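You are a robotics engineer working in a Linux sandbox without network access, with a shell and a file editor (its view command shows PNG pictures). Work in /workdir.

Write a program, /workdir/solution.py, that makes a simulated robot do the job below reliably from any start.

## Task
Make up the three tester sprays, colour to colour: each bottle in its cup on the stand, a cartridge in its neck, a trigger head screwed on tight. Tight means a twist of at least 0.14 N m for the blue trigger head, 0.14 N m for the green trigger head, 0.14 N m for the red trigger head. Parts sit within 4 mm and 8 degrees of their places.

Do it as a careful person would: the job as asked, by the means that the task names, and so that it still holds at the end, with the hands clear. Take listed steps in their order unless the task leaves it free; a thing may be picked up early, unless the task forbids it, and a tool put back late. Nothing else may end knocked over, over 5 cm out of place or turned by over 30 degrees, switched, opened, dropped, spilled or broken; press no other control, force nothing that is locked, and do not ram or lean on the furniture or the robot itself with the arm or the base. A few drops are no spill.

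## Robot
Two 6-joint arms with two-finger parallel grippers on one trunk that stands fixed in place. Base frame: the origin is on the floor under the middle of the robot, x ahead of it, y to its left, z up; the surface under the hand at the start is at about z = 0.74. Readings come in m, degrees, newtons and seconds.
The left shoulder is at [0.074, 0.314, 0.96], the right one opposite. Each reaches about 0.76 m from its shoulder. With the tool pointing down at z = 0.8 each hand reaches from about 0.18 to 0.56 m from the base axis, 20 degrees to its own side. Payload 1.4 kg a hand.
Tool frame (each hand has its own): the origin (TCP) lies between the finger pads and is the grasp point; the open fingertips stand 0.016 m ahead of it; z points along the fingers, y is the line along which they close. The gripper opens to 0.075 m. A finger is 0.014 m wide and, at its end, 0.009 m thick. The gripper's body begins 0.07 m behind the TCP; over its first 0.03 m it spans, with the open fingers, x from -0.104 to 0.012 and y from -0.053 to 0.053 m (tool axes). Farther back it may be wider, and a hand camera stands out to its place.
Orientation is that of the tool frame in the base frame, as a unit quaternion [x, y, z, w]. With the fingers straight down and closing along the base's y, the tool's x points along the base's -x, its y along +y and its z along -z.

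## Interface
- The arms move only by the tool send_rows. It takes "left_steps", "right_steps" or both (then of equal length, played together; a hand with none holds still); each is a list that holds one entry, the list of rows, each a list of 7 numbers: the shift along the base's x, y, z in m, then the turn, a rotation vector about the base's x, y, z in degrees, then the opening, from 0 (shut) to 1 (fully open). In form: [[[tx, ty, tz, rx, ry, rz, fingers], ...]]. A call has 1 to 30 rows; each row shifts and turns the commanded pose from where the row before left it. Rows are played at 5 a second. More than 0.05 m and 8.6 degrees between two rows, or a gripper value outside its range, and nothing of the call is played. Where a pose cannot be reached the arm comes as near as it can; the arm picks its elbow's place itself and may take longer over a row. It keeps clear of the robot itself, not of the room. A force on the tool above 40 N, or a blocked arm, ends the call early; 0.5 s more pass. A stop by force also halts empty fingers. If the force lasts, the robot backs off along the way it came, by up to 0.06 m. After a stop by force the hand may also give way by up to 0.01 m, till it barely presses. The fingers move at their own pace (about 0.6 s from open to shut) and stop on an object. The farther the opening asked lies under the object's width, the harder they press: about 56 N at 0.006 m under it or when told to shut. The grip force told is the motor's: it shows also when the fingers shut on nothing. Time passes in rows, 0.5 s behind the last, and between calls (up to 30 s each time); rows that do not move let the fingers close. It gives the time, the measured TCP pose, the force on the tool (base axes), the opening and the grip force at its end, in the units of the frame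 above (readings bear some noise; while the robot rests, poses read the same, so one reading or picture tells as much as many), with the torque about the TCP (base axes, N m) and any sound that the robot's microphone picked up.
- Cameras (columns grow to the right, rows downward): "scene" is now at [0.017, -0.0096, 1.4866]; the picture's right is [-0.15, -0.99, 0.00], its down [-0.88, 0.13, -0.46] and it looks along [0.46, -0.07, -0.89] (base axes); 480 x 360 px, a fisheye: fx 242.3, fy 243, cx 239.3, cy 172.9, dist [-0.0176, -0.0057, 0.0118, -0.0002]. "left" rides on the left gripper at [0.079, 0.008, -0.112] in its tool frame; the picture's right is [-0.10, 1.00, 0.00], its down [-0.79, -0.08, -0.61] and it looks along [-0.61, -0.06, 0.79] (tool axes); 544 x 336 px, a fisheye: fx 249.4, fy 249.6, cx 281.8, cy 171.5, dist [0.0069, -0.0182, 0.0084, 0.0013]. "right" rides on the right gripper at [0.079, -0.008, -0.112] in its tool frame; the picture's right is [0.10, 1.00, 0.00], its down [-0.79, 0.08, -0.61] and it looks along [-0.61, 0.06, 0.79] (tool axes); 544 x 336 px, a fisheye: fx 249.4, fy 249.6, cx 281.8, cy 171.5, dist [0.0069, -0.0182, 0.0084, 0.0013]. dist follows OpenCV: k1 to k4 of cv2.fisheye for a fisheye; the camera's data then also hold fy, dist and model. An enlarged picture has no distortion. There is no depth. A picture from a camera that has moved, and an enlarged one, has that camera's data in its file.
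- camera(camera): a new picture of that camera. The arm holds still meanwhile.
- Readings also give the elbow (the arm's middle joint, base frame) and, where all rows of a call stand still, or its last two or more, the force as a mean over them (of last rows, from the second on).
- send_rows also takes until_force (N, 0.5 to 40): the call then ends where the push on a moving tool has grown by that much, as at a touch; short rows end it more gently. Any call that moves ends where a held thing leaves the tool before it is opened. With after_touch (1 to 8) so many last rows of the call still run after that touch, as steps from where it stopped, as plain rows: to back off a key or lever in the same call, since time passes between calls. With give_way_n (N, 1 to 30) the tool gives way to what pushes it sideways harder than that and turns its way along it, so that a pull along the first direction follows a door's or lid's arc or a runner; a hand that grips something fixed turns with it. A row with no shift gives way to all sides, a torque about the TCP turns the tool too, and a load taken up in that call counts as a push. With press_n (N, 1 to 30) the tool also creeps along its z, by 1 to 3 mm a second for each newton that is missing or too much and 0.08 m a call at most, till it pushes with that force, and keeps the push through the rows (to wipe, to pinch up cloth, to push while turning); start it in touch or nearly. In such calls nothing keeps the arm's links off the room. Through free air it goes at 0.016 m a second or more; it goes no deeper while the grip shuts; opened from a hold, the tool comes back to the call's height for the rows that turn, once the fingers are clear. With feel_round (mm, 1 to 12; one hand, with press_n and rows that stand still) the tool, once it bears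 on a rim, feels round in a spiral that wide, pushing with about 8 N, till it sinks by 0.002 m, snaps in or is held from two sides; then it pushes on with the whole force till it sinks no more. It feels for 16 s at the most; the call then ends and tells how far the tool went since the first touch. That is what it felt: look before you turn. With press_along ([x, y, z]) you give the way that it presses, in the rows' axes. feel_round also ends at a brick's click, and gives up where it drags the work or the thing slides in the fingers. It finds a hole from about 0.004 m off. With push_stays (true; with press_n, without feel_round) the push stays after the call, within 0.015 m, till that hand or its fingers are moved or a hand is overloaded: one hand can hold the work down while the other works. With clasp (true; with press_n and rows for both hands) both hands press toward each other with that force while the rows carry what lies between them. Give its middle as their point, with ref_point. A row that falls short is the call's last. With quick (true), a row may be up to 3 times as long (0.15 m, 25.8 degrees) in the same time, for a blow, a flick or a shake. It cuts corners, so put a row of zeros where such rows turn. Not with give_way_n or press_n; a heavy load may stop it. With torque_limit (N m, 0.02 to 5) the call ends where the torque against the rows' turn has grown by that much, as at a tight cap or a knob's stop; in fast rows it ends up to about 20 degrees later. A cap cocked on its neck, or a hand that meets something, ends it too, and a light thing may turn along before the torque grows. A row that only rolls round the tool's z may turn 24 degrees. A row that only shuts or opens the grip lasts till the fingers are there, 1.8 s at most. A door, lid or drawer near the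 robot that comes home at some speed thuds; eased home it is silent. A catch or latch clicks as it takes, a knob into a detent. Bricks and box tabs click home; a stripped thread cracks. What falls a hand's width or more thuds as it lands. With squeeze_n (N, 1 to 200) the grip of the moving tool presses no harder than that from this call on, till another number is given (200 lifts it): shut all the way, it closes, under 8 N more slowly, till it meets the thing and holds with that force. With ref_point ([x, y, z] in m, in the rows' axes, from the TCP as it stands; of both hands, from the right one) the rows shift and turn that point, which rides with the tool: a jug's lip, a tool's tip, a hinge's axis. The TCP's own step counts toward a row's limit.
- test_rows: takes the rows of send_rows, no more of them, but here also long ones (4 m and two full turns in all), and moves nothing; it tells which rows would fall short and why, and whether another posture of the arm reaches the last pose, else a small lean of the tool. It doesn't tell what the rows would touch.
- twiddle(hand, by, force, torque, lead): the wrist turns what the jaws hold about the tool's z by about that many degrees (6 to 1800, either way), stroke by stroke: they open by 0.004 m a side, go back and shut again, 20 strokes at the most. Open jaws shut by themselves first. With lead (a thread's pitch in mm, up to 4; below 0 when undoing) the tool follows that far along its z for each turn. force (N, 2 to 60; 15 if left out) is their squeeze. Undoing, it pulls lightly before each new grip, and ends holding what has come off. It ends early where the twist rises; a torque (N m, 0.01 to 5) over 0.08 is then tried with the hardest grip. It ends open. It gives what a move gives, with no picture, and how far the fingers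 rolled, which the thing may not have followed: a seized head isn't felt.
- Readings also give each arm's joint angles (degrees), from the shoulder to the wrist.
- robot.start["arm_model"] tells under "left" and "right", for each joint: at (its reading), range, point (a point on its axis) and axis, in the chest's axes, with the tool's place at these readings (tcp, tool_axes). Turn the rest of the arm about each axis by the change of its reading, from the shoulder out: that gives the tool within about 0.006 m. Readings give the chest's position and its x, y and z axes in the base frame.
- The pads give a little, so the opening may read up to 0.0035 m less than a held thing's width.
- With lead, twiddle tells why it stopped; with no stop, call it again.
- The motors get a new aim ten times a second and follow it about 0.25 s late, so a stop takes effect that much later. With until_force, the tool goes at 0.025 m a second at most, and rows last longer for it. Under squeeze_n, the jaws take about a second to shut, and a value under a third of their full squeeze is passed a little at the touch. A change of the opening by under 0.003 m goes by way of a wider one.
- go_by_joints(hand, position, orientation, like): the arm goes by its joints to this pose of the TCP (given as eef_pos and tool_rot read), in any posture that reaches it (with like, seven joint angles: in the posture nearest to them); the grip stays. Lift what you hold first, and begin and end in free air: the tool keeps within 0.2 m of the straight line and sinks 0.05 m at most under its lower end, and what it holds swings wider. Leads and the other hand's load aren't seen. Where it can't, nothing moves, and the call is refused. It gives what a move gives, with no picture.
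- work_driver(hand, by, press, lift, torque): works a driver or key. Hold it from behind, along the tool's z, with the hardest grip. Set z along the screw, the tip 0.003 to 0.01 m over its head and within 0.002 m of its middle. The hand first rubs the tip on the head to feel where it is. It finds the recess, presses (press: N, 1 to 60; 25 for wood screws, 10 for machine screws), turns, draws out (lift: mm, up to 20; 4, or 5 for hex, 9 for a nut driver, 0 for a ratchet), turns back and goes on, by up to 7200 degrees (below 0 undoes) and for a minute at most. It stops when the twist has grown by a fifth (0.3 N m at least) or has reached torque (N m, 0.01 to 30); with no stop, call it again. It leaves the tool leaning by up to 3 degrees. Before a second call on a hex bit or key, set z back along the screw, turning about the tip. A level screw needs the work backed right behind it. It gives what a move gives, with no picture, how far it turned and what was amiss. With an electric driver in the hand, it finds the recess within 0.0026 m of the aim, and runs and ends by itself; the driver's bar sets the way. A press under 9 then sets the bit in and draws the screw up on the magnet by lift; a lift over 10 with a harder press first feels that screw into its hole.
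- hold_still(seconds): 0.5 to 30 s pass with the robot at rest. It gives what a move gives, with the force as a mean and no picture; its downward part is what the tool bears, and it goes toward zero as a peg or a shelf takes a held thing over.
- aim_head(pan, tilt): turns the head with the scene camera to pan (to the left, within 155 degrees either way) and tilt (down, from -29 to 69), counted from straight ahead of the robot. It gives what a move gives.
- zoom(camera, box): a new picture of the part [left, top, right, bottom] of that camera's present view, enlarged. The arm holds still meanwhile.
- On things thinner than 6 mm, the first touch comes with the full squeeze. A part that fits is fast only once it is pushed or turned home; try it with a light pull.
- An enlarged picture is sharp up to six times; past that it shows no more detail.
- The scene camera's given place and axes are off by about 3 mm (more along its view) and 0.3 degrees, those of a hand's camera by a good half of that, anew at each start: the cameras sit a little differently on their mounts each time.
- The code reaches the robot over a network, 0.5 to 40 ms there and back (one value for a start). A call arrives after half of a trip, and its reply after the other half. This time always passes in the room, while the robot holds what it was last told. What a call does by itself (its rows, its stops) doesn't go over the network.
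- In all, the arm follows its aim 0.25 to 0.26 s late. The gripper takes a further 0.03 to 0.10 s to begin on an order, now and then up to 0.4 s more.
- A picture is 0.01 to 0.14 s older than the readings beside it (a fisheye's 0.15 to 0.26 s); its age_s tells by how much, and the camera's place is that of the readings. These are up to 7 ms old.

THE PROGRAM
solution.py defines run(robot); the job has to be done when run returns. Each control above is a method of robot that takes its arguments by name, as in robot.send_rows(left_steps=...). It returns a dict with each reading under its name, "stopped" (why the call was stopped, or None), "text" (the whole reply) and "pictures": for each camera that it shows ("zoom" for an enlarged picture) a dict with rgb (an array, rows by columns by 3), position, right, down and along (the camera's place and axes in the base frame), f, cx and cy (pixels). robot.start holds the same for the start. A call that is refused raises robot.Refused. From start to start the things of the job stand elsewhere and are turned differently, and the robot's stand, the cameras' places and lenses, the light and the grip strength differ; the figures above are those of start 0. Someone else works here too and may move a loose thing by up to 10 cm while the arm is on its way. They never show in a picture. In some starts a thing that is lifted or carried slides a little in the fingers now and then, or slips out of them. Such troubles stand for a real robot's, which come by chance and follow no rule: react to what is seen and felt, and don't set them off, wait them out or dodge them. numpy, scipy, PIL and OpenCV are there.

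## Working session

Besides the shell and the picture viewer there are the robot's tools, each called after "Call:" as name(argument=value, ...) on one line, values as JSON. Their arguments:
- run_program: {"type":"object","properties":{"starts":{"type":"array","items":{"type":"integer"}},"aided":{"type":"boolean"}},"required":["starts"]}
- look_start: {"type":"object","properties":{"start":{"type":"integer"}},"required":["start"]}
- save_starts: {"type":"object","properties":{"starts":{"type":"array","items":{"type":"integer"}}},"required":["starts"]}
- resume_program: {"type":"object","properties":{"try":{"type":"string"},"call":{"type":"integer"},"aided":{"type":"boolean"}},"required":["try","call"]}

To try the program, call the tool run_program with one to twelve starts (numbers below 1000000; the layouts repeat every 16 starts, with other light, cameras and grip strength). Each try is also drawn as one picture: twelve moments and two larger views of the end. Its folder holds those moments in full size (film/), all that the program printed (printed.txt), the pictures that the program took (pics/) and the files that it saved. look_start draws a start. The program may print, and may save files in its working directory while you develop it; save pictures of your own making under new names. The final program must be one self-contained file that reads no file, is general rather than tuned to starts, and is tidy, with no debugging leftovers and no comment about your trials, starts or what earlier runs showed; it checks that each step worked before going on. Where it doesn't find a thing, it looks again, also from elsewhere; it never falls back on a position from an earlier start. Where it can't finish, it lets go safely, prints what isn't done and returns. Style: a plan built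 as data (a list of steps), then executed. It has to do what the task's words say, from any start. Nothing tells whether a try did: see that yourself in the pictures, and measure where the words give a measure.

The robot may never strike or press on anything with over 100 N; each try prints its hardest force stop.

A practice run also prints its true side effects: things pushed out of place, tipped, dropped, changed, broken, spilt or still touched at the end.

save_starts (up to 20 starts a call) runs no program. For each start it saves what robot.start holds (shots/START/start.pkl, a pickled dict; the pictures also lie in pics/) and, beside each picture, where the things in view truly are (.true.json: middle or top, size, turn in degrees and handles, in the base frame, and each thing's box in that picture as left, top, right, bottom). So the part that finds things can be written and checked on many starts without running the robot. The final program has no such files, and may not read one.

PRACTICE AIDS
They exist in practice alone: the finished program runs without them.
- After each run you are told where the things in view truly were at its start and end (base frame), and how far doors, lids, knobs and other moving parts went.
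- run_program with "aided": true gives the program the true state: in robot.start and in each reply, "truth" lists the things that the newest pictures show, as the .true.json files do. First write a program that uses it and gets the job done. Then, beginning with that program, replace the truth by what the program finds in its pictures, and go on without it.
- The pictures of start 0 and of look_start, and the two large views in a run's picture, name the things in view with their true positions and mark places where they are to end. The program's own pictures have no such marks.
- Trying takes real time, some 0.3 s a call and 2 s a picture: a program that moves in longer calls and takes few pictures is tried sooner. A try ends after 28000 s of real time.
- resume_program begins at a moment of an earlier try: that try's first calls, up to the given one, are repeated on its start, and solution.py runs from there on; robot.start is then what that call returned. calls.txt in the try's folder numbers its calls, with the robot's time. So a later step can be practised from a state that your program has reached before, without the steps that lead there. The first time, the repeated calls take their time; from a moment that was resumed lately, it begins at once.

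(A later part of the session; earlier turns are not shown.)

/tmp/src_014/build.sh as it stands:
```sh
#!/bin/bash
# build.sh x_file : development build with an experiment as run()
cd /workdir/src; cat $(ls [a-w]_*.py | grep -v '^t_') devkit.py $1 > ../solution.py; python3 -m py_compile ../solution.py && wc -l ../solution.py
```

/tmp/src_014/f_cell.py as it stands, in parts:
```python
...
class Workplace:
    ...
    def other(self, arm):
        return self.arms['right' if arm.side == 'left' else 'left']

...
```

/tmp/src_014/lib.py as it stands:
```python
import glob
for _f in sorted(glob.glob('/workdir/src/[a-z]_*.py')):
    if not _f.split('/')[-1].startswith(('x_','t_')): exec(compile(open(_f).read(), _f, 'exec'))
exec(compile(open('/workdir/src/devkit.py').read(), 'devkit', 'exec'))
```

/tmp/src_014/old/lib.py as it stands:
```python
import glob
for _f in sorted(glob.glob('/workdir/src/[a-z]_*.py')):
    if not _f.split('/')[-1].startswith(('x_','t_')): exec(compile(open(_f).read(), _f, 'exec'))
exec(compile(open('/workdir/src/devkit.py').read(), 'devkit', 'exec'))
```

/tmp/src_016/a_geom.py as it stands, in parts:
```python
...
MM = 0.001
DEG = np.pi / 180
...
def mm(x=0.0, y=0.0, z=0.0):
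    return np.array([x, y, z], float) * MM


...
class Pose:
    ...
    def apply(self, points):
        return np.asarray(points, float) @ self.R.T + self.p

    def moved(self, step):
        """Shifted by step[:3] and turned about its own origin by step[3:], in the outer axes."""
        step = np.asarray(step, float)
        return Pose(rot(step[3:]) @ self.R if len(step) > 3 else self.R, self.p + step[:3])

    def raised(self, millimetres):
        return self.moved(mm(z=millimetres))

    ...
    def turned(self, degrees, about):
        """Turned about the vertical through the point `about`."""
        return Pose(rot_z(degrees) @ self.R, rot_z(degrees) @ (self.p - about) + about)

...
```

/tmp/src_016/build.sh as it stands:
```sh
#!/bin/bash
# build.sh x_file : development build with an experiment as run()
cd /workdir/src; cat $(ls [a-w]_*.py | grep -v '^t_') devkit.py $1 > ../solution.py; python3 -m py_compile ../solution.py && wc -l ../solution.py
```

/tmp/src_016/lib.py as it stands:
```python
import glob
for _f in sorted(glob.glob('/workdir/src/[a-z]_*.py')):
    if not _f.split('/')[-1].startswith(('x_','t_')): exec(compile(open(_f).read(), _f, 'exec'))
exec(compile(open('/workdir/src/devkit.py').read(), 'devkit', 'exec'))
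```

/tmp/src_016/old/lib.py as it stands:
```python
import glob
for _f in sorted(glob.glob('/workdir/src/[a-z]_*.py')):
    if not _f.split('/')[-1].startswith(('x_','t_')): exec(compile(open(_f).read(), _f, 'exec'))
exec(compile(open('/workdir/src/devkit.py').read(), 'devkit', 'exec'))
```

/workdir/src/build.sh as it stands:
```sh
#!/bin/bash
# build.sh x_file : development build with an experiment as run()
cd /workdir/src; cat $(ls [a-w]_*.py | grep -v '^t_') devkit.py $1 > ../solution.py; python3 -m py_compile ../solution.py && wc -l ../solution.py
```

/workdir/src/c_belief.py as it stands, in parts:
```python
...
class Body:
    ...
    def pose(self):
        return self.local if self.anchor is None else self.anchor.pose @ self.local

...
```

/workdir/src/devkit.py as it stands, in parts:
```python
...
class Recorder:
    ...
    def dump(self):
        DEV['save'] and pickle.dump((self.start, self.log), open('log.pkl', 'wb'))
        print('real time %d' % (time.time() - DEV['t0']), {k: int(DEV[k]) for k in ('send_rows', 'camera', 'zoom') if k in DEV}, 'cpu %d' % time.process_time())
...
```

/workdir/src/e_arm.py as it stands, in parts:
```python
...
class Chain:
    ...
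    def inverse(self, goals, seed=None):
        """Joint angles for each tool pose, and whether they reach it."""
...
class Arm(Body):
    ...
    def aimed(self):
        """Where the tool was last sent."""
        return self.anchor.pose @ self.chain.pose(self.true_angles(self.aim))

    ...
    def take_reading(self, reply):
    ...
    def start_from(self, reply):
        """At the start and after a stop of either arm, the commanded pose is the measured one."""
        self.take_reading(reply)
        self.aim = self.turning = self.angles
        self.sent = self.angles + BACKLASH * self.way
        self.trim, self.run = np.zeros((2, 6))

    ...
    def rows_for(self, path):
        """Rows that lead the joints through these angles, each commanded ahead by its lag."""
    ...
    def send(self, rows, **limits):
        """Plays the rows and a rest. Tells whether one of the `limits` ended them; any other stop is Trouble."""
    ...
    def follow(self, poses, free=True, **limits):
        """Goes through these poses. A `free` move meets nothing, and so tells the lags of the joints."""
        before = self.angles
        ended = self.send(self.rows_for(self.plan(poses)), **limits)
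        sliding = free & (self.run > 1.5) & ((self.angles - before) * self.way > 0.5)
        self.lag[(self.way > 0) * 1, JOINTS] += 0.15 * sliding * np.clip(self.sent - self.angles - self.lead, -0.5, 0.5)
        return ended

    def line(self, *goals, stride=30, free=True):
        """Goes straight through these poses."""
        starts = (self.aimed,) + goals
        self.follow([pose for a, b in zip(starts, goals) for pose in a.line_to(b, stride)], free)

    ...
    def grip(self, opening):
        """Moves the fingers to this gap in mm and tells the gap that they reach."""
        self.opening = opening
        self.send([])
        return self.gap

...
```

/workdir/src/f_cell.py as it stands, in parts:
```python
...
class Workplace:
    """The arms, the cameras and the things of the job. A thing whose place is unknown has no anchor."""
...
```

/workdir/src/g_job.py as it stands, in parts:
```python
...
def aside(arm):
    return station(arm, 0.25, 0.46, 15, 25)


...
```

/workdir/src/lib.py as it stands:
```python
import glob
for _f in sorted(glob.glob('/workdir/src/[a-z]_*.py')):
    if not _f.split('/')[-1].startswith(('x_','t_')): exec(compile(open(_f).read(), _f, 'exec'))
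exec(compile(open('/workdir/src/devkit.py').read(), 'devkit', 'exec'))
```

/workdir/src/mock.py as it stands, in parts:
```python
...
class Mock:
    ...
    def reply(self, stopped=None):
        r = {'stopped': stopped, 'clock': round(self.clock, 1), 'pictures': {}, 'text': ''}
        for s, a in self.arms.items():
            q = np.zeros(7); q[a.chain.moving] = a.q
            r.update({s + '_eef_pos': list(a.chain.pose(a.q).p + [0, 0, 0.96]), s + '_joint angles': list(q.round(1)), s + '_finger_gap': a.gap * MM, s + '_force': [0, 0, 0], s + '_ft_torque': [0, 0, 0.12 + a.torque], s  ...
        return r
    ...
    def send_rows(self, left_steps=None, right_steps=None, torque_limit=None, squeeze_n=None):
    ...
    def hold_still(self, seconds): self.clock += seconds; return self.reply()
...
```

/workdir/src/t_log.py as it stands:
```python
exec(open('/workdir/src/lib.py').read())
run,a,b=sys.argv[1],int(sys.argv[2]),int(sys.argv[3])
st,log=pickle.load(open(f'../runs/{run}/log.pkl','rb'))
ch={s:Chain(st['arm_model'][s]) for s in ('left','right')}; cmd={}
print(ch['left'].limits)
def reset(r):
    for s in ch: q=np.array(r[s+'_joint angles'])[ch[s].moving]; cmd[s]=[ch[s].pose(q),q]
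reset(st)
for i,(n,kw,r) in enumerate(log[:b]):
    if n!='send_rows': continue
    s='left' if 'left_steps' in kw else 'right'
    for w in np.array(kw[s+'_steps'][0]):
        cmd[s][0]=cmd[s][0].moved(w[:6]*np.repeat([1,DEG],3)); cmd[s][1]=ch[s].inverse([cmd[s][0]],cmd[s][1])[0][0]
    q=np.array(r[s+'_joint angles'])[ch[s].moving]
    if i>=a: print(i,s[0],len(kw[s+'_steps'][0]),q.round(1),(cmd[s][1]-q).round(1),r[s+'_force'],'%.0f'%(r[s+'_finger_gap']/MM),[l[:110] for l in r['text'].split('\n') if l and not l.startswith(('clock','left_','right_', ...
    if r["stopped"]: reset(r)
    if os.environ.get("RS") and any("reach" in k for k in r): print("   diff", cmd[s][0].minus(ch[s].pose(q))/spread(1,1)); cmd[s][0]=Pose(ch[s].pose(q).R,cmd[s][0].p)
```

```bash
cd /workdir/src; cat > x_8.py <<'EOF'
def run(robot):
    robot = Recorder(robot)
    cell = Workplace(robot)
    arm = cell.arms['left']; ch = arm.chain
    arm.other.line(arm.other.aimed.raised(100), aside(arm.other))
    def goto(q, stride=30):
        arm.line(arm.chest @ ch.pose(np.array(q)), stride=stride)
    def show(tag):
        q = np.array(arm.reply['left_joint angles'])[ch.moving]
        print(tag, q.round(1), (arm.sent - q).round(1), arm.reply['left_force'], [v for k, v in arm.reply.items() if 'reach' in k])
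    A = np.array([42.6, 39.1, 65.5, 33.4, 85.1, -6.2])
    goto([20, 10, 90, 40, 85, 0]); goto(A); show('start')
    pivot = arm.pose.p - mm(0, 0, 0)
    for step in (7, 2.5):
        start = arm.aimed
        head = start.apply(mm(z=11))
        for end in (30, 35, 40, 45):
            arm.follow([start.turned(-a, head) for a in np.r_[np.arange(step, end, step), end]], free=False); show(('turn', step, end))
            if end == 45:
                arm.send([]); show('rest')
            goto(A)
    for q3 in (34, 30, 26, 22, 18):
        goto([36.8, 48 + (48 - q3) / 2, q3, 56 + (48 - q3) / 2, 57.2, -53.6], 10); show(('ext', q3))
    for q3 in (34, 30, 26, 22, 18):
        goto([0, 48 + (48 - q3) / 2 - 10, q3, 56 + (48 - q3) / 2, 85, 0], 10); show(('ext0', q3))
    robot.dump()
EOF
./build.sh x_8.py
```

```text
1744 ../solution.py
```

Call:
run_program(starts=[1000], aided=true)

```text
start 1000: the program crashed; ended at 21 s after 9 calls; force stops 0; side effects: none; picture: runs/020_start1000/film.png
truly, at the start (base frame, m): tester stand middle [0.449, 0.03, 0.76], turned -78.0 degrees; blue tester bottle middle [0.455, 0.353, 0.816], turned -92.0 degrees; blue cartridge middle [0.542, 0.263, 0.774], turned -92.0 degrees; green tester bottle middle [0.545, 0.351, 0.816], turned -92.0 degrees; green cartridge middle [0.362, 0.268, 0.774], turned -92.0 degrees; red tester bottle middle [0.365, 0.356, 0.816], turned -92.0 degrees; red cartridge middle [0.452, 0.265, 0.774], turned -92.0 degrees; blue trigger head middle [0.535, -0.27, 0.836], turned -2.0 degrees; green trigger head middle [0.445, -0.267, 0.836], turned -2.0 degrees; red trigger head middle [0.355, -0.265, 0.836], turned -2.0 degrees; sprayer board middle [0.446, -0.256, 0.796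], turned -92.0 degrees; blue dishcloth middle [0.381, -0.602, 0.753]; shelf divider middle [0.36, 0.547, 0.775], turned 0.0 degrees; yellow tray middle [0.58, -0.602, 0.752], turned -90.0 degrees; shelf divider middle [0.41, 0.547, 0.775], turned 0.0 degrees; shelf divider middle [0.46, 0.547, 0.775], turned 0.0 degrees
truly, at the end (base frame, m): tester stand middle [0.449, 0.03, 0.76], turned -78.0 degrees; blue tester bottle middle [0.455, 0.353, 0.816], turned -92.0 degrees; blue cartridge middle [0.542, 0.263, 0.774], turned -92.0 degrees; green tester bottle middle [0.545, 0.351, 0.816], turned -92.0 degrees; green cartridge middle [0.362, 0.268, 0.774], turned -92.0 degrees; red tester bottle middle [0.365, 0.356, 0.816], turned -92.0 degrees; red cartridge middle [0.452, 0.265, 0.774], turned -92.0 degrees; blue trigger head middle [0.535, -0.27, 0.836], turned -2.0 degrees; green trigger head middle [0.445, -0.267, 0.836], turned -2.0 degrees; red trigger head middle [0.355, -0.265, 0.836], turned -2.0 degrees; sprayer board middle [0.446, -0.256, 0.796], turned -92.0 degrees; tester leaflet middle [0.742, 0.036, 0.873], turned -87.0 degrees; blue dishcloth middle [0.381, -0.602, 0.753]; bottle board middle [0.454, 0.315, 0.756], turned -92.0 degrees
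start [42.9 39.1 65.7 33.4 84.6 -6.3] [ 0.2  1.8 -1.6  1.5 -0.7 -1. ] [-6.0, 5.8, -1.8] []
('turn', 7, 30) [ 37.8  47.9  49.   49.4  63.  -34.6] [-0.5  1.5 -0.8  1.  -1.  -1. ] [-9.6, 6.5, -2.2] []
('turn', 7, 35) [ 37.   50.5  44.1  53.5  60.  -39.7] [-0.3  2.2 -2.2  2.4 -1.  -1.3] [-9.2, 5.9, -3.0] []
('turn', 7, 40) [ 36.5  56.7  32.8  62.1  57.4 -45.4] [-0.3  0.8 -0.2  1.3 -1.2 -1.2] [-9.3, 5.6, -3.5] []
Traceback (most recent call last):
  File "solution.py", line 1736, in run
    arm.follow([start.turned(-a, head) for a in np.r_[np.arange(step, end, step), end]], free=False); show(('turn', step, end))
    ~~~~~~~~~~^^^^^^^^^^^^^^^^^^^^^^^^^^^^^^^^^^^^^^^^^^^^^^^^^^^^^^^^^^^^^^^^^^^^^^^^^^^^^^^^^^^^^^
  File "solution.py", line 871, in follow
    ended = self.send(self.rows_for(self.plan(poses)), **limits)
                                    ~~~~~~~~~^^^^^^^
  File "solution.py", line 865, in plan
    raise Trouble(f'the {self.side} arm cannot reach {poses[room.argmin()].p.round(3)}')
<run_path>.Trouble: the left arm cannot reach [ 0.48 -0.09  0.95]
```

```bash
cd /workdir/src; cat > x_8.py <<'EOF'
def run(robot):
    robot = Recorder(robot)
    cell = Workplace(robot)
    arm = cell.arms['left']; ch = arm.chain
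    arm.other.line(arm.other.aimed.raised(100), aside(arm.other))
    def goto(q, stride=4):
        n = int(np.abs(np.array(q) - arm.aim).max() / stride) + 1
        arm.send(arm.rows_for(np.linspace(arm.aim, q, n + 1)[1:]))
    def show(tag):
        q = np.array(arm.reply['left_joint angles'])[ch.moving]
        print(tag, q.round(1), (arm.sent - q).round(1), arm.reply['left_force'], [v for k, v in arm.reply.items() if 'reach' in k])
    A = np.array([42.6, 39.1, 65.5, 33.4, 85.1, -6.2])
    goto([20, 10, 90, 40, 85, 0]); goto(A - [2, 4, -4, 4, 2, 2]); goto(A); show('start')
    B = np.array([36.9, 59.7, 26, 67.6, 58.1, -52.9])
    for stride in (7, 2):
        goto(B, stride); show(('fast', stride))
        goto(A); show('back')
    for q3 in (34, 30, 26, 22, 18):
        goto([36.8, 48 + (48 - q3) / 2, q3, 56 + (48 - q3) / 2, 57.2, -53.6]); show(('ext', q3))
    goto(A); show('back')
    for q3 in (34, 30, 26, 22, 18):
        goto([0, 48 + (48 - q3) / 2 - 10, q3, 56 + (48 - q3) / 2, 85, 0]); show(('ext0', q3))
    goto(A - [2, 4, -4, 4, 2, 2]); goto(A); show('back')
    rows = np.array([[1.6, 1.2, -.5, 0, -.3, -4.8]] * 2 + [[.8, .6, -.5, .2, -.3, -7], [.8, .5, -.7, .2, -.3, -7], [.7, .4, -.9, .2, -.3, -7], [.6, .4, -1.1, .2, -.2, -7], [.4, .4, -1.4, .2, -.2, -7], [0, .3, -.8, .1, -.1, -3]]) * np.repeat([MM, 1], 3)
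    P = ch.pose(arm.sent)
    for w in rows: P = P.moved(w * np.repeat([1, DEG], 3))
    print(robot.test_rows(left_steps=[[[*map(float, w), 1.0] for w in rows]])['text'][:600])
    arm.send(rows, torque_limit=0.3); arm.sent = ch.inverse([P], B)[0][0]; show('rows')
    robot.dump()
EOF
./build.sh x_8.py
```

```text
1747 ../solution.py
```

Call:
run_program(starts=[1000])

```text
start 1000: the program ran to its end; ended at 50 s after 23 calls; force stops 0; side effects: none; picture: runs/021_start1000/film.png
truly, at the start (base frame, m): tester stand middle [0.449, 0.03, 0.76], turned -78.0 degrees; blue tester bottle middle [0.455, 0.353, 0.816], turned -92.0 degrees; blue cartridge middle [0.542, 0.263, 0.774], turned -92.0 degrees; green tester bottle middle [0.545, 0.351, 0.816], turned -92.0 degrees; green cartridge middle [0.362, 0.268, 0.774], turned -92.0 degrees; red tester bottle middle [0.365, 0.356, 0.816], turned -92.0 degrees; red cartridge middle [0.452, 0.265, 0.774], turned -92.0 degrees; blue trigger head middle [0.535, -0.27, 0.836], turned -2.0 degrees; green trigger head middle [0.445, -0.267, 0.836], turned -2.0 degrees; red trigger head middle [0.355, -0.265, 0.836], turned -2.0 degrees; sprayer board middle [0.446, -0.256, 0.796], turned -92.0 degrees; blue dishcloth middle [0.381, -0.602, 0.753]; shelf divider middle [0.36, 0.547, 0.775], turned 0.0 degrees; yellow tray middle [0.58, -0.602, 0.752], turned -90.0 degrees; shelf divider middle [0.41, 0.547, 0.775], turned 0.0 degrees; shelf divider middle [0.46, 0.547, 0.775], turned 0.0 degrees
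truly, at the end (base frame, m): tester stand middle [0.449, 0.03, 0.76], turned -78.0 degrees; blue tester bottle middle [0.455, 0.353, 0.816], turned -92.0 degrees; blue cartridge middle [0.542, 0.263, 0.774], turned -92.0 degrees; green tester bottle middle [0.545, 0.351, 0.816], turned -92.0 degrees; green cartridge middle [0.362, 0.268, 0.774], turned -92.0 degrees; red tester bottle middle [0.365, 0.356, 0.816], turned -92.0 degrees; blue trigger head middle [0.535, -0.27, 0.836], turned -2.0 degrees; green trigger head middle [0.445, -0.267, 0.836], turned -2.0 degrees; red trigger head middle [0.355, -0.265, 0.836], turned -2.0 degrees; sprayer board middle [0.446, -0.256, 0.796], turned -92.0 degrees; tester leaflet middle [0.742, 0.036, 0.873], turned -87.0 degrees; blue dishcloth middle [0.381, -0.602, 0.753]; bottle board middle [0.454, 0.315, 0.756], turned -92.0 degrees
start [43.  39.5 64.6 33.9 85.5 -5.8] [ 0.2  1.5 -0.5  1.   1.   0.8] [-6.5, 7.5, -1.5] []
('fast', 7) [ 36.6  58.4  29.7  65.7  57.8 -52.7] [-0.2  3.3 -5.1  3.4 -0.9 -1.3] [-9.5, 4.7, -3.0] []
back [42.8 38.9 65.2 33.7 85.6 -6. ] [ 0.4 -2.1  1.1 -1.8  0.9  1. ] [8.4, -6.0, 1.9] []
('fast', 2) [ 36.8  59.1  27.5  66.7  57.9 -53. ] [-0.4  2.6 -2.9  2.4 -1.  -1. ] [-7.9, 4.0, -2.3] []
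back [42.8 39.2 64.9 33.9 85.6 -6.1] [ 0.4 -2.4  1.4 -2.   0.9  1.1] [9.0, -6.4, 1.5] []
('ext', 34) [ 36.6  54.9  34.5  62.6  57.  -53.4] [-0.4  2.1 -2.   1.9 -1.  -1.3] [-10.4, 4.9, -3.7] []
('ext', 30) [ 36.6  56.5  31.5  64.1  56.8 -53.7] [-0.4  2.5 -2.9  2.4 -0.8 -1. ] [-9.3, 4.8, -3.7] []
('ext', 26) [ 36.6  58.   28.3  65.8  56.8 -53.7] [-0.4  3.  -3.8  2.7 -0.8 -1. ] [-8.3, 4.8, -2.1] []
('ext', 22) [ 36.6  60.1  24.2  67.6  56.8 -53.7] [-0.4  2.9 -3.6  2.9 -0.8 -1. ] [-7.4, 3.9, -0.8] []
('ext', 18) [ 36.6  61.3  24.4  68.8  56.7 -53.8] [-0.4  3.7 -7.8  3.7 -0.7 -0.9] [-13.8, 8.3, -5.0] []
back [42.7 39.1 64.9 33.5 85.5 -6.1] [ 0.5 -2.3  1.4 -1.6  1.   1.1] [8.3, -5.0, 2.5] []
('ext0', 34) [-0.7 43.8 35.3 62.4 85.6  0.1] [ 0.1  3.1 -2.8  2.1  0.8  1.1] [-7.5, 0.8, -3.2] []
('ext0', 30) [-0.6 46.1 31.7 64.5 85.6  0.2] [ 0.   2.8 -3.1  2.   0.8  1. ] [-8.3, 0.4, -5.0] []
('ext0', 26) [-0.7 50.1 24.2 67.9 85.6  0.2] [0.1 0.8 0.4 0.6 0.8 1. ] [-7.1, 0.0, -4.0] []
('ext0', 22) [-0.7 51.7 26.  69.7 85.6  0.2] [ 0.1  1.2 -5.4  0.8  0.8  1. ] [-24.2, -0.3, -13.6] []
('ext0', 18) [-0.7 52.3 25.8 70.4 85.6  0.2] [ 0.1  2.6 -9.2  2.1  0.8  1. ] [-31.6, -0.5, -17.0] []
back [42.8 39.6 65.1 33.5 85.4 -6. ] [ 0.4  1.4 -1.   1.4  1.1  1. ] [-6.8, 6.2, -2.7] []
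every row is in reach
rows [ 37.4  57.9  30.9  64.8  58.4 -52.4] [-0.4  1.5 -1.2  1.5 -0.9 -1.1] [-10.2, 5.5, -3.4] []
real time 67 {'send_rows': 66} cpu 1
```

```bash
cd /workdir/src; cat > x_8.py <<'EOF'
def run(robot):
    robot = Recorder(robot)
    cell = Workplace(robot)
    arm = cell.arms['left']; ch = arm.chain
    arm.other.line(arm.other.aimed.raised(100), aside(arm.other))
    def goto(q, stride=4):
        n = int(np.abs(np.array(q) - arm.aim).max() / stride) + 1
        arm.send(arm.rows_for(np.linspace(arm.aim, q, n + 1)[1:]))
    def show(tag):
        q = np.array(arm.reply['left_joint angles'])[ch.moving]
        print(tag, q.round(1), (arm.sent - q).round(1), arm.reply['left_force'], arm.reply['clock'], '%.0f' % arm.gap, [v for k, v in arm.reply.items() if 'reach' in k])
    A = np.array([10, 20, 70, 40, 85, 0.])
    def prime():
        goto(A + [0, 6, 6, 6, 0, 0]); goto(A); show('primed')
    prime()
    arm.send([np.zeros(6)] * 6); show('still rows')
    prime()
    arm.opening = 30; arm.send([np.r_[0, 0, 0.0002, 0, 0, 0]] + [np.zeros(6)] * 3); show('tiny+open')
    prime()
    arm.grip(70); show('grip only')
    prime()
    P = arm.chest @ ch.pose(arm.sent)
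    like = list(np.insert(arm.sent, 2, 0.0))
    r = robot.go_by_joints(hand='left', position=list(map(float, P.p)), orientation=list(map(float, Rotation.from_matrix(P.R).as_quat())), like=list(map(float, like)))
    arm.take_reading(r); show('by joints'); print(r['text'][-500:], r['stopped'])
    prime()
    goto(A + [0, 6, 6, 6, 0, 0]); show('down')
    arm.grip(30); show('grip only')
    r = robot.hold_still(seconds=0.5); arm.take_reading(r); show('hold')
    prime()
    r = robot.send_rows(left_steps=[[[0, 0, .01, 0, 0, 0, .4], [0, 0, -.01, 0, 0, 0, .4], [0, 0, -.01, 0, 0, 0, .4]]], until_force=0.5); print(r['stopped']); arm.start_from(r); show('stop')
    prime()
    robot.dump()
EOF
./build.sh x_8.py
```

```text
1751 ../solution.py
```

Call:
run_program(starts=[1000], aided=true)

```text
start 1000: the program ran to its end; ended at 38 s after 23 calls; force stops 0; side effects: none; picture: runs/022_start1000/film.png
truly, at the start (base frame, m): tester stand middle [0.449, 0.03, 0.76], turned -78.0 degrees; blue tester bottle middle [0.455, 0.353, 0.816], turned -92.0 degrees; blue cartridge middle [0.542, 0.263, 0.774], turned -92.0 degrees; green tester bottle middle [0.545, 0.351, 0.816], turned -92.0 degrees; green cartridge middle [0.362, 0.268, 0.774], turned -92.0 degrees; red tester bottle middle [0.365, 0.356, 0.816], turned -92.0 degrees; red cartridge middle [0.452, 0.265, 0.774], turned -92.0 degrees; blue trigger head middle [0.535, -0.27, 0.836], turned -2.0 degrees; green trigger head middle [0.445, -0.267, 0.836], turned -2.0 degrees; red trigger head middle [0.355, -0.265, 0.836], turned -2.0 degrees; sprayer board middle [0.446, -0.256, 0.796], turned -92.0 degrees; blue dishcloth middle [0.381, -0.602, 0.753]; shelf divider middle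 [0.36, 0.547, 0.775], turned 0.0 degrees; yellow tray middle [0.58, -0.602, 0.752], turned -90.0 degrees; shelf divider middle [0.41, 0.547, 0.775], turned 0.0 degrees; shelf divider middle [0.46, 0.547, 0.775], turned 0.0 degrees
truly, at the end (base frame, m): tester stand middle [0.449, 0.03, 0.76], turned -78.0 degrees; blue tester bottle middle [0.455, 0.353, 0.816], turned -92.0 degrees; blue cartridge middle [0.542, 0.263, 0.774], turned -92.0 degrees; green tester bottle middle [0.545, 0.351, 0.816], turned -92.0 degrees; green cartridge middle [0.362, 0.268, 0.774], turned -92.0 degrees; red tester bottle middle [0.365, 0.356, 0.816], turned -92.0 degrees; red cartridge middle [0.452, 0.265, 0.774], turned -92.0 degrees; blue trigger head middle [0.535, -0.27, 0.836], turned -2.0 degrees; green trigger head middle [0.445, -0.267, 0.836], turned -2.0 degrees; red trigger head middle [0.355, -0.265, 0.836], turned -2.0 degrees; blue dishcloth middle [0.381, -0.602, 0.753]; tester leaflet middle [0.742, 0.036, 0.873], turned -87.0 degrees; bottle board middle [0.454, 0.315, 0.756], turned -92.0 degrees; sprayer board middle [0.446, -0.256, 0.796], turned -92.0 degrees; shelf divider middle [0.56, 0.547, 0.775], turned 0.0 degrees
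primed [10.7 19.8 68.8 40.6 84.7  0.6] [-0.1 -1.8 -0.2 -2.1 -0.9  0.6] [1.6, -0.6, -2.0] 8.1 75 []
still rows [10.7 19.8 68.7 40.5 84.7  0.6] [-0.1 -1.8 -0.2 -2.  -0.9  0.6] [1.6, 0.2, -0.3] 10.0 75 []
primed [10.6 19.8 69.3 40.1 84.6  0.6] [-0.  -1.8 -0.8 -1.6 -0.8  0.6] [-0.2, 0.1, -2.6] 13.5 75 []
tiny+open [10.7 19.7 69.2 39.6 84.6  0.6] [-0.1 -1.7 -0.7 -1.1 -0.8  0.6] [0.3, -0.3, -2.3] 15.4 30 []
primed [10.6 19.2 70.4 39.4 84.6  0.6] [-0.  -1.2 -1.9 -0.9 -0.8  0.6] [0.4, -0.5, -1.4] 18.9 30 []
grip only [10.7 19.2 70.4 39.4 84.6  0.7] [-0.1 -1.2 -1.9 -0.9 -0.8  0.5] [0.5, 0.3, -2.3] 19.9 70 []
primed [10.7 19.1 70.4 39.9 84.6  0.7] [-0.1 -1.1 -1.9 -1.4 -0.8  0.5] [-0.2, -0.9, -2.3] 23.3 70 []
by joints [10.7 19.1 69.9 39.8 84.6  0.7] [-0.1 -1.1 -1.4 -1.3 -0.8  0.5] [-0.8, -0.4, -3.0] 24.1 70 []
.0, 69.9, 39.8, 84.6, 0.7]
left_elbow: [0.1648, 0.2794, 1.2079]
right_eef_pos: [0.2508, -0.4605, 1.0302]
right_tool_rot: [0.125, 0.966, -0.032, 0.223]
right_force: [2.6, -1.0, 1.8]
right_ft_torque: [0.03, 0.1, -0.03]
right_finger_gap: 0.0752
right_grasp_force: 0.1
right_joint angles: [-43.5, -16.8, 0.0, 108.2, 65.3, 78.2, -26.3]
right_elbow: [0.02, -0.2635, 1.2131]
chest position: [0.0001, 0.0001, 0.96]
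chest axes: [[1.0, 0.0, 0.0], [0.0, 1.0, 0.0], [0.0, 0.0, 1.0]]
head pan, tilt: [-17.0, 39.2] None
primed [10.6 19.7 69.7 39.9 84.5  0.7] [-0.  -1.7 -1.2 -1.4 -0.7  0.5] [-0.6, -1.0, -2.4] 27.6 70 []
down [10.6 26.1 76.4 46.3 84.4  0.7] [-0.   1.6  0.4  1.2 -0.6  0.5] [-1.9, -0.4, 1.6] 29.3 70 []
grip only [10.6 26.1 76.4 46.4 84.4  0.7] [-0.   1.6  0.4  1.1 -0.6  0.5] [0.2, -1.0, 2.0] 30.4 29 []
hold [10.6 26.1 76.4 46.4 84.4  0.7] [-0.   1.6  0.4  1.1 -0.6  0.5] [1.1, 0.1, 2.3] 31.4 29 []
primed [10.8 19.9 69.6 39.9 84.6  0.7] [-0.2 -1.9 -1.  -1.4 -0.8  0.5] [-0.1, 1.2, -3.2] 34.1 29 []
stopped in row 1 (left hand): the force on the tool changed by as much as was asked; the commanded pose now lies on the row's line, as far along as the tool got
stop [10.8 19.9 68.9 39.8 84.6  0.6] [-0.  0.  0. -0.  0. -0.] [1.8, -0.1, 2.0] 35.1 29 []
primed [ 9.8 19.9 70.3 39.9 85.6 -0.2] [-0.4 -1.9 -1.8 -1.4  0.8 -0.9] [0.6, -1.1, -2.0] 38.4 29 []
real time 49 {'send_rows': 46} cpu 1
```

```bash
cd /workdir/src; grep -n "MOVED\|TROUBLE\|STEP\|^    !\|grip \|sink\|gap " ../runs/019_start1002/notes.txt | grep -v "slid\|at grip" | sed -n 8,60p | cut -c1-190
```

```text
66:    grip green bottle left [ 23.01 -10.    35.  ]
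76:    gap 25.1 [ 0.13 -0.39 -1.48  0.42  3.56 -1.01] 58.4 [-2.5  3.5 -0.1] dyaw 0 lean 0.1/0
77:    MOVED blue tester bottle [0.46, 0.353, 0.816] -90.0 -> [0.457, 0.353, 0.816] -90.0
113:    sink 18.7 [ 0.39 -0.93  0.58  0.8   1.2   0.03] [-5.8, 5.1, -2.8] [-4.2  3.4  0.3] dyaw 1 lean 6.0/7
114:    sink -1.5 [ 0.58 -0.99  9.94  0.95  1.26  0.05] [1.6, 0.0, 2.8] [-4.1  3.5 -0.6] dyaw 1 lean 6.2/7
115:    sink 46.7 [ 0.92 -0.53  7.95  1.28  1.49  0.05] [-3.4, 2.3, -4.0] [-2.   3.3 -0.3] dyaw 1 lean 6.6/7
157:    sink 18.7 [ 0.46 -0.02  4.22  0.56  0.81  0.03] [-4.6, 2.6, -0.5] [-3.4  3.  -0.1] dyaw -0 lean 5.4/6
158:    sink -1.5 [ 1.94 -1.06 10.96  0.81  1.19  0.02] [1.4, -0.1, 2.7] [-3.3  3.3 -0.5] dyaw -0 lean 5.9/6
159:    sink 46.7 [0.83 0.67 6.38 1.3  1.98 0.03] [-3.3, 1.6, -3.8] [-1.4  2.6 -0.9] dyaw -0 lean 6.8/8
201:    sink 18.7 [ 0.54 -0.08  4.61  0.68  0.98  0.02] [-3.2, 0.1, 0.3] [-3.   3.8 -0.7] dyaw -0 lean 5.1/6
202:    sink -1.5 [ 1.26 -0.99 11.42  0.54  0.96 -0.03] [0.4, -1.6, 2.7] [-3.2  3.8 -1.1] dyaw -0 lean 5.1/6
203:    sink 46.7 [1.21 0.28 9.95 0.97 1.64 0.  ] [-3.6, 1.5, -3.7] [-1.   2.5 -0.3] dyaw -0 lean 5.9/7
204:    TROUBLE transfer the green bottle does not go into the green cup
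205:    ! left hand out of reach, approached as far as the arm can: row 8 (row 8: joint 4 at its end (1 is at the shoulder); short by 0.009 m and 0.0 degrees)
274:    sink 18.7 [ 2.61 -2.05 -2.43  0.28  0.31  0.12] [-3.3, 4.8, -3.2] [-2.1  4.   0.1] dyaw -0 lean 5.8/6
275:    sink -1.5 [ 1.9  -2.18  3.32  0.88  0.95  0.06] [1.9, -1.5, 13.4] [-4.5  4.6 -0.3] dyaw -0 lean 6.4/6
279:    STEP 2 transfer blue bottle clock 320.1 call 212
280:    grip blue bottle left [23.61  0.   30.  ]
291:    ! stopped in row 2 (left hand): the held thing left the tool; the commanded pose is now the measured one
292:    TROUBLE transfer the left arm stopped in row 2 (left hand): the held thing left the tool; the commanded pose is now the measured one
335:    TROUBLE recover the blue bottle is not to be seen
380:    TROUBLE recover the blue bottle is not to be seen
423:    TROUBLE recover the blue bottle is not to be seen
424:    STEP 3 transfer red cartridge clock 503.8 call 328
425:    grip red cartridge left [23.43  0.   35.  ]
426:    MOVED blue cartridge [0.548, 0.265, 0.774] -90.0 -> [0.61, 0.245, 0.774] -86.0
427:    MOVED green cartridge [0.368, 0.264, 0.774] -90.0 -> [0.431, 0.234, 0.774] -86.0
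428:    MOVED red cartridge [0.458, 0.265, 0.774] -90.0 -> [0.523, 0.238, 0.775] -87.0
429:    MOVED bottle board [0.458, 0.315, 0.756] -90.0 -> [0.518, 0.289, 0.756] -86.0
437:    TROUBLE transfer the red cartridge is not seen where it should be
474:    grip red cartridge left [19.97 10.   35.  ]
475:    MOVED red cartridge [0.523, 0.238, 0.775] -87.0 -> [0.519, 0.239, 0.775] -87.0
500:    MOVED blue cartridge [0.611, 0.245, 0.774] -86.0 -> [0.576, 0.236, 0.775] -87.0
501:    MOVED green cartridge [0.431, 0.234, 0.774] -86.0 -> [0.39, 0.227, 0.775] -87.0
502:    MOVED red cartridge [0.52, 0.239, 0.775] -86.0 -> [0.48, 0.231, 0.775] -88.0
503:    MOVED bottle board [0.518, 0.289, 0.756] -86.0 -> [0.48, 0.281, 0.756] -87.0
508:    TROUBLE transfer the fingers do not get down around the red cartridge
509:    MOVED blue cartridge [0.576, 0.235, 0.775] -87.0 -> [0.567, 0.233, 0.774] -88.0
510:    MOVED red cartridge [0.48, 0.232, 0.775] -87.0 -> [0.476, 0.231, 0.775] -88.0
511:    MOVED bottle board [0.48, 0.281, 0.756] -87.0 -> [0.476, 0.28, 0.756] -88.0
548:    grip red cartridge left [22.97 10.   35.  ]
556:    MOVED red cartridge [0.476, 0.231, 0.775] -88.0 -> [0.48, 0.23, 0.774] -88.0
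571:    TROUBLE transfer the fingers do not get down around the red cartridge
572:    MOVED red cartridge [0.481, 0.23, 0.775] -89.0 -> [0.477, 0.23, 0.774] -88.0
609:    STEP 4 transfer green cartridge clock 706.4 call 434
610:    grip green cartridge left [ 24.28 -10.    25.  ]
611:    MOVED blue cartridge [0.571, 0.233, 0.775] -88.0 -> [0.603, 0.241, 0.775] -86.0
612:    MOVED green cartridge [0.388, 0.227, 0.774] -88.0 -> [0.426, 0.226, 0.775] -86.0
613:    MOVED red cartridge [0.477, 0.23, 0.774] -88.0 -> [0.512, 0.235, 0.774] -86.0
614:    MOVED bottle board [0.477, 0.28, 0.756] -88.0 -> [0.51, 0.284, 0.756] -86.0
621:    TROUBLE transfer the board is not seen where it should be
660:    grip green cartridge left [ 24.28 -10.    25.  ]
661:    MOVED green cartridge [0.426, 0.226, 0.775] -86.0 -> [0.422, 0.229, 0.775] -86.0
```

```bash
cd /workdir/src; sed -n 279,292p ../runs/019_start1002/notes.txt | cut -c1-170; python3 t_log.py 019_start1002 205 224 | cut -c1-105; cd ../runs/019_start1002; ls look06[0-9]*; cat printed.txt | cut -c1-200 | head -30
```

```text
    STEP 2 transfer blue bottle clock 320.1 call 212
    grip blue bottle left [23.61  0.   30.  ]
    look 66 left [] 983s
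    confirm 0.0 0.0 [('board', 95), ('blue bottle', 93)] [0.91]
    part moved by [-0.38  0.94  0.43  0.09 -0.03 -0.1 ] [-3.3  4.5 -0. ] dyaw 0 lean 0.1/0
    look 67 left [] 988s
    confirm 0.0 0.0 [('blue bottle', 83)] [0.89]
    part moved by [-1.26  0.94  0.54 -0.08 -0.18 -0.06] [-3.2  4.6 -0. ] dyaw 0 lean 0.1/0
         creep [-1.11  0.42 14.27 -0.61 -2.51  0.97]
         creep [-1.28  0.48 20.62  0.1  -2.78  1.02]
         creep [-3.52  0.59 21.83  1.63 -2.18  1.32]
         creep [ 0.13 -0.05 34.95  1.95 -4.05  1.14]
    ! stopped in row 2 (left hand): the held thing left the tool; the commanded pose is now the measured one
    TROUBLE transfer the left arm stopped in row 2 (left hand): the held thing left the tool; the commanded pose is now the measured one
[[-148.  -88.    2.  -88.    2. -118.]
 [ 173.  118.  175.   88.  178.  118.]]
206 l 4 [ 37.3  40.4  69.8  46.2 102.3  13.7] [ 0.6 -3.6  0.6  0.3  1.3  1. ] [-3.3, 4.8, -3.2] 25 ["left
207 l 4 [ 37.4  41.8  70.7  44.5 102.4  13.7] [ 0.5 -1.   5.2 -5.3  1.2  1.1] [1.9, -1.5, 13.4] 25 ["left
208 l 1 [ 37.4  42.8  71.7  42.9 102.8  13.7] [ 0.5 -2.   4.2 -3.7  0.8  1.1] [0.6, 0.7, 3.0] 52 ["left j
209 l 5 [ 37.4  35.5  76.3  40.3 102.9  14. ] [ 0.5 -5.   3.  -3.3  1.   0.7] [6.3, -4.7, 1.2] 52 ["left 
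212 l 13 [ -7.7  17.1 104.5  34.2  87.3  -7.4] [-0.8 -2.  -0.8  1.  -2.1 -0. ] [-5.8, -1.7, -1.2] 52 ["le
214 l 4 [ -7.8  19.4 107.8  28.3  87.   -7.4] [-1.  -2.2  2.  -2.2 -2.   0. ] [-0.6, -0.5, 2.3] 52 ["left
216 l 3 [ -7.8  20.5 108.3  26.6  87.   -7.4] [-1.1 -2.6  2.6 -2.5 -1.9  0.1] [0.4, -0.7, 3.1] 52 ["left 
217 l 2 [ -8.2  21.4 108.5  25.8  86.3  -7.4] [-1.1 -1.8  2.4 -1.7 -2.1  0.1] [-2.1, -1.4, 5.1] 52 ["left
218 l 2 [ -8.8  21.7 108.5  25.1  84.4  -7.5] [-0.9 -1.3  2.4 -1.  -0.9  0.2] [-4.2, -1.8, 4.4] 52 ["left
219 l 2 [ -9.   23.6 108.5  25.1  84.4  -7.5] [-0.9 -2.8  2.5 -1.  -1.2  0.2] [1.5, -1.9, 2.9] 53 ["left 
220 l 2 [ -9.1  25.6 108.5  25.1  84.1  -7.5] [-1.2 -2.9  2.5 -1.3 -1.8  0.2] [-0.5, -0.2, 0.4] 54 ["left
221 l 14 [-9.4 17.2 88.8 53.6 83.6 -7.6] [-0.3 -1.9 -1.1  1.1 -0.9 -0.7] [-0.7, 0.1, -4.3] 53 ["left join
222 l 9 [-38.9 -15.2 107.5  67.6  80.7 -21.2] [-0.3 -1.   0.6  1.4 -1.1 -0.9] [3.2, 0.9, 1.2] 53 ["left j
223 r 14 [-45.1 -15.4 107.2  64.1  77.8 -27. ] [-0.5  1.  -1.6 -0.9  1.   0.9] [-1.7, 3.7, -3.8] 75 ["rig
look060.jpg
look061.jpg
look062.jpg
look063.jpg
look064.jpg
look065.jpg
look066.jpg
look067.jpg
look068.jpg
look069.jpg
transfer: the green bottle does not go into the green cup
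transfer: the left arm stopped in row 2 (left hand): the held thing left the tool; the commanded pose is now the measured one
recover: the blue bottle is not to be seen
recover: the blue bottle is not to be seen
recover: the blue bottle is not to be seen
transfer: the red cartridge is not seen where it should be
transfer: the fingers do not get down around the red cartridge
transfer: the fingers do not get down around the red cartridge
transfer: the board is not seen where it should be
transfer: the green cartridge is not seen where it should be
transfer: the green cartridge is not seen where it should be
transfer: the stand is not seen where it should be
Not done: blue bottle in its cup, red cartridge in its bottle, blue cartridge in its bottle, blue head on its bottle, blue head tight, red head on its bottle, red head tight
real time 3302 {'send_rows': 1108, 'camera': 274, 'zoom': 835} cpu 544
```

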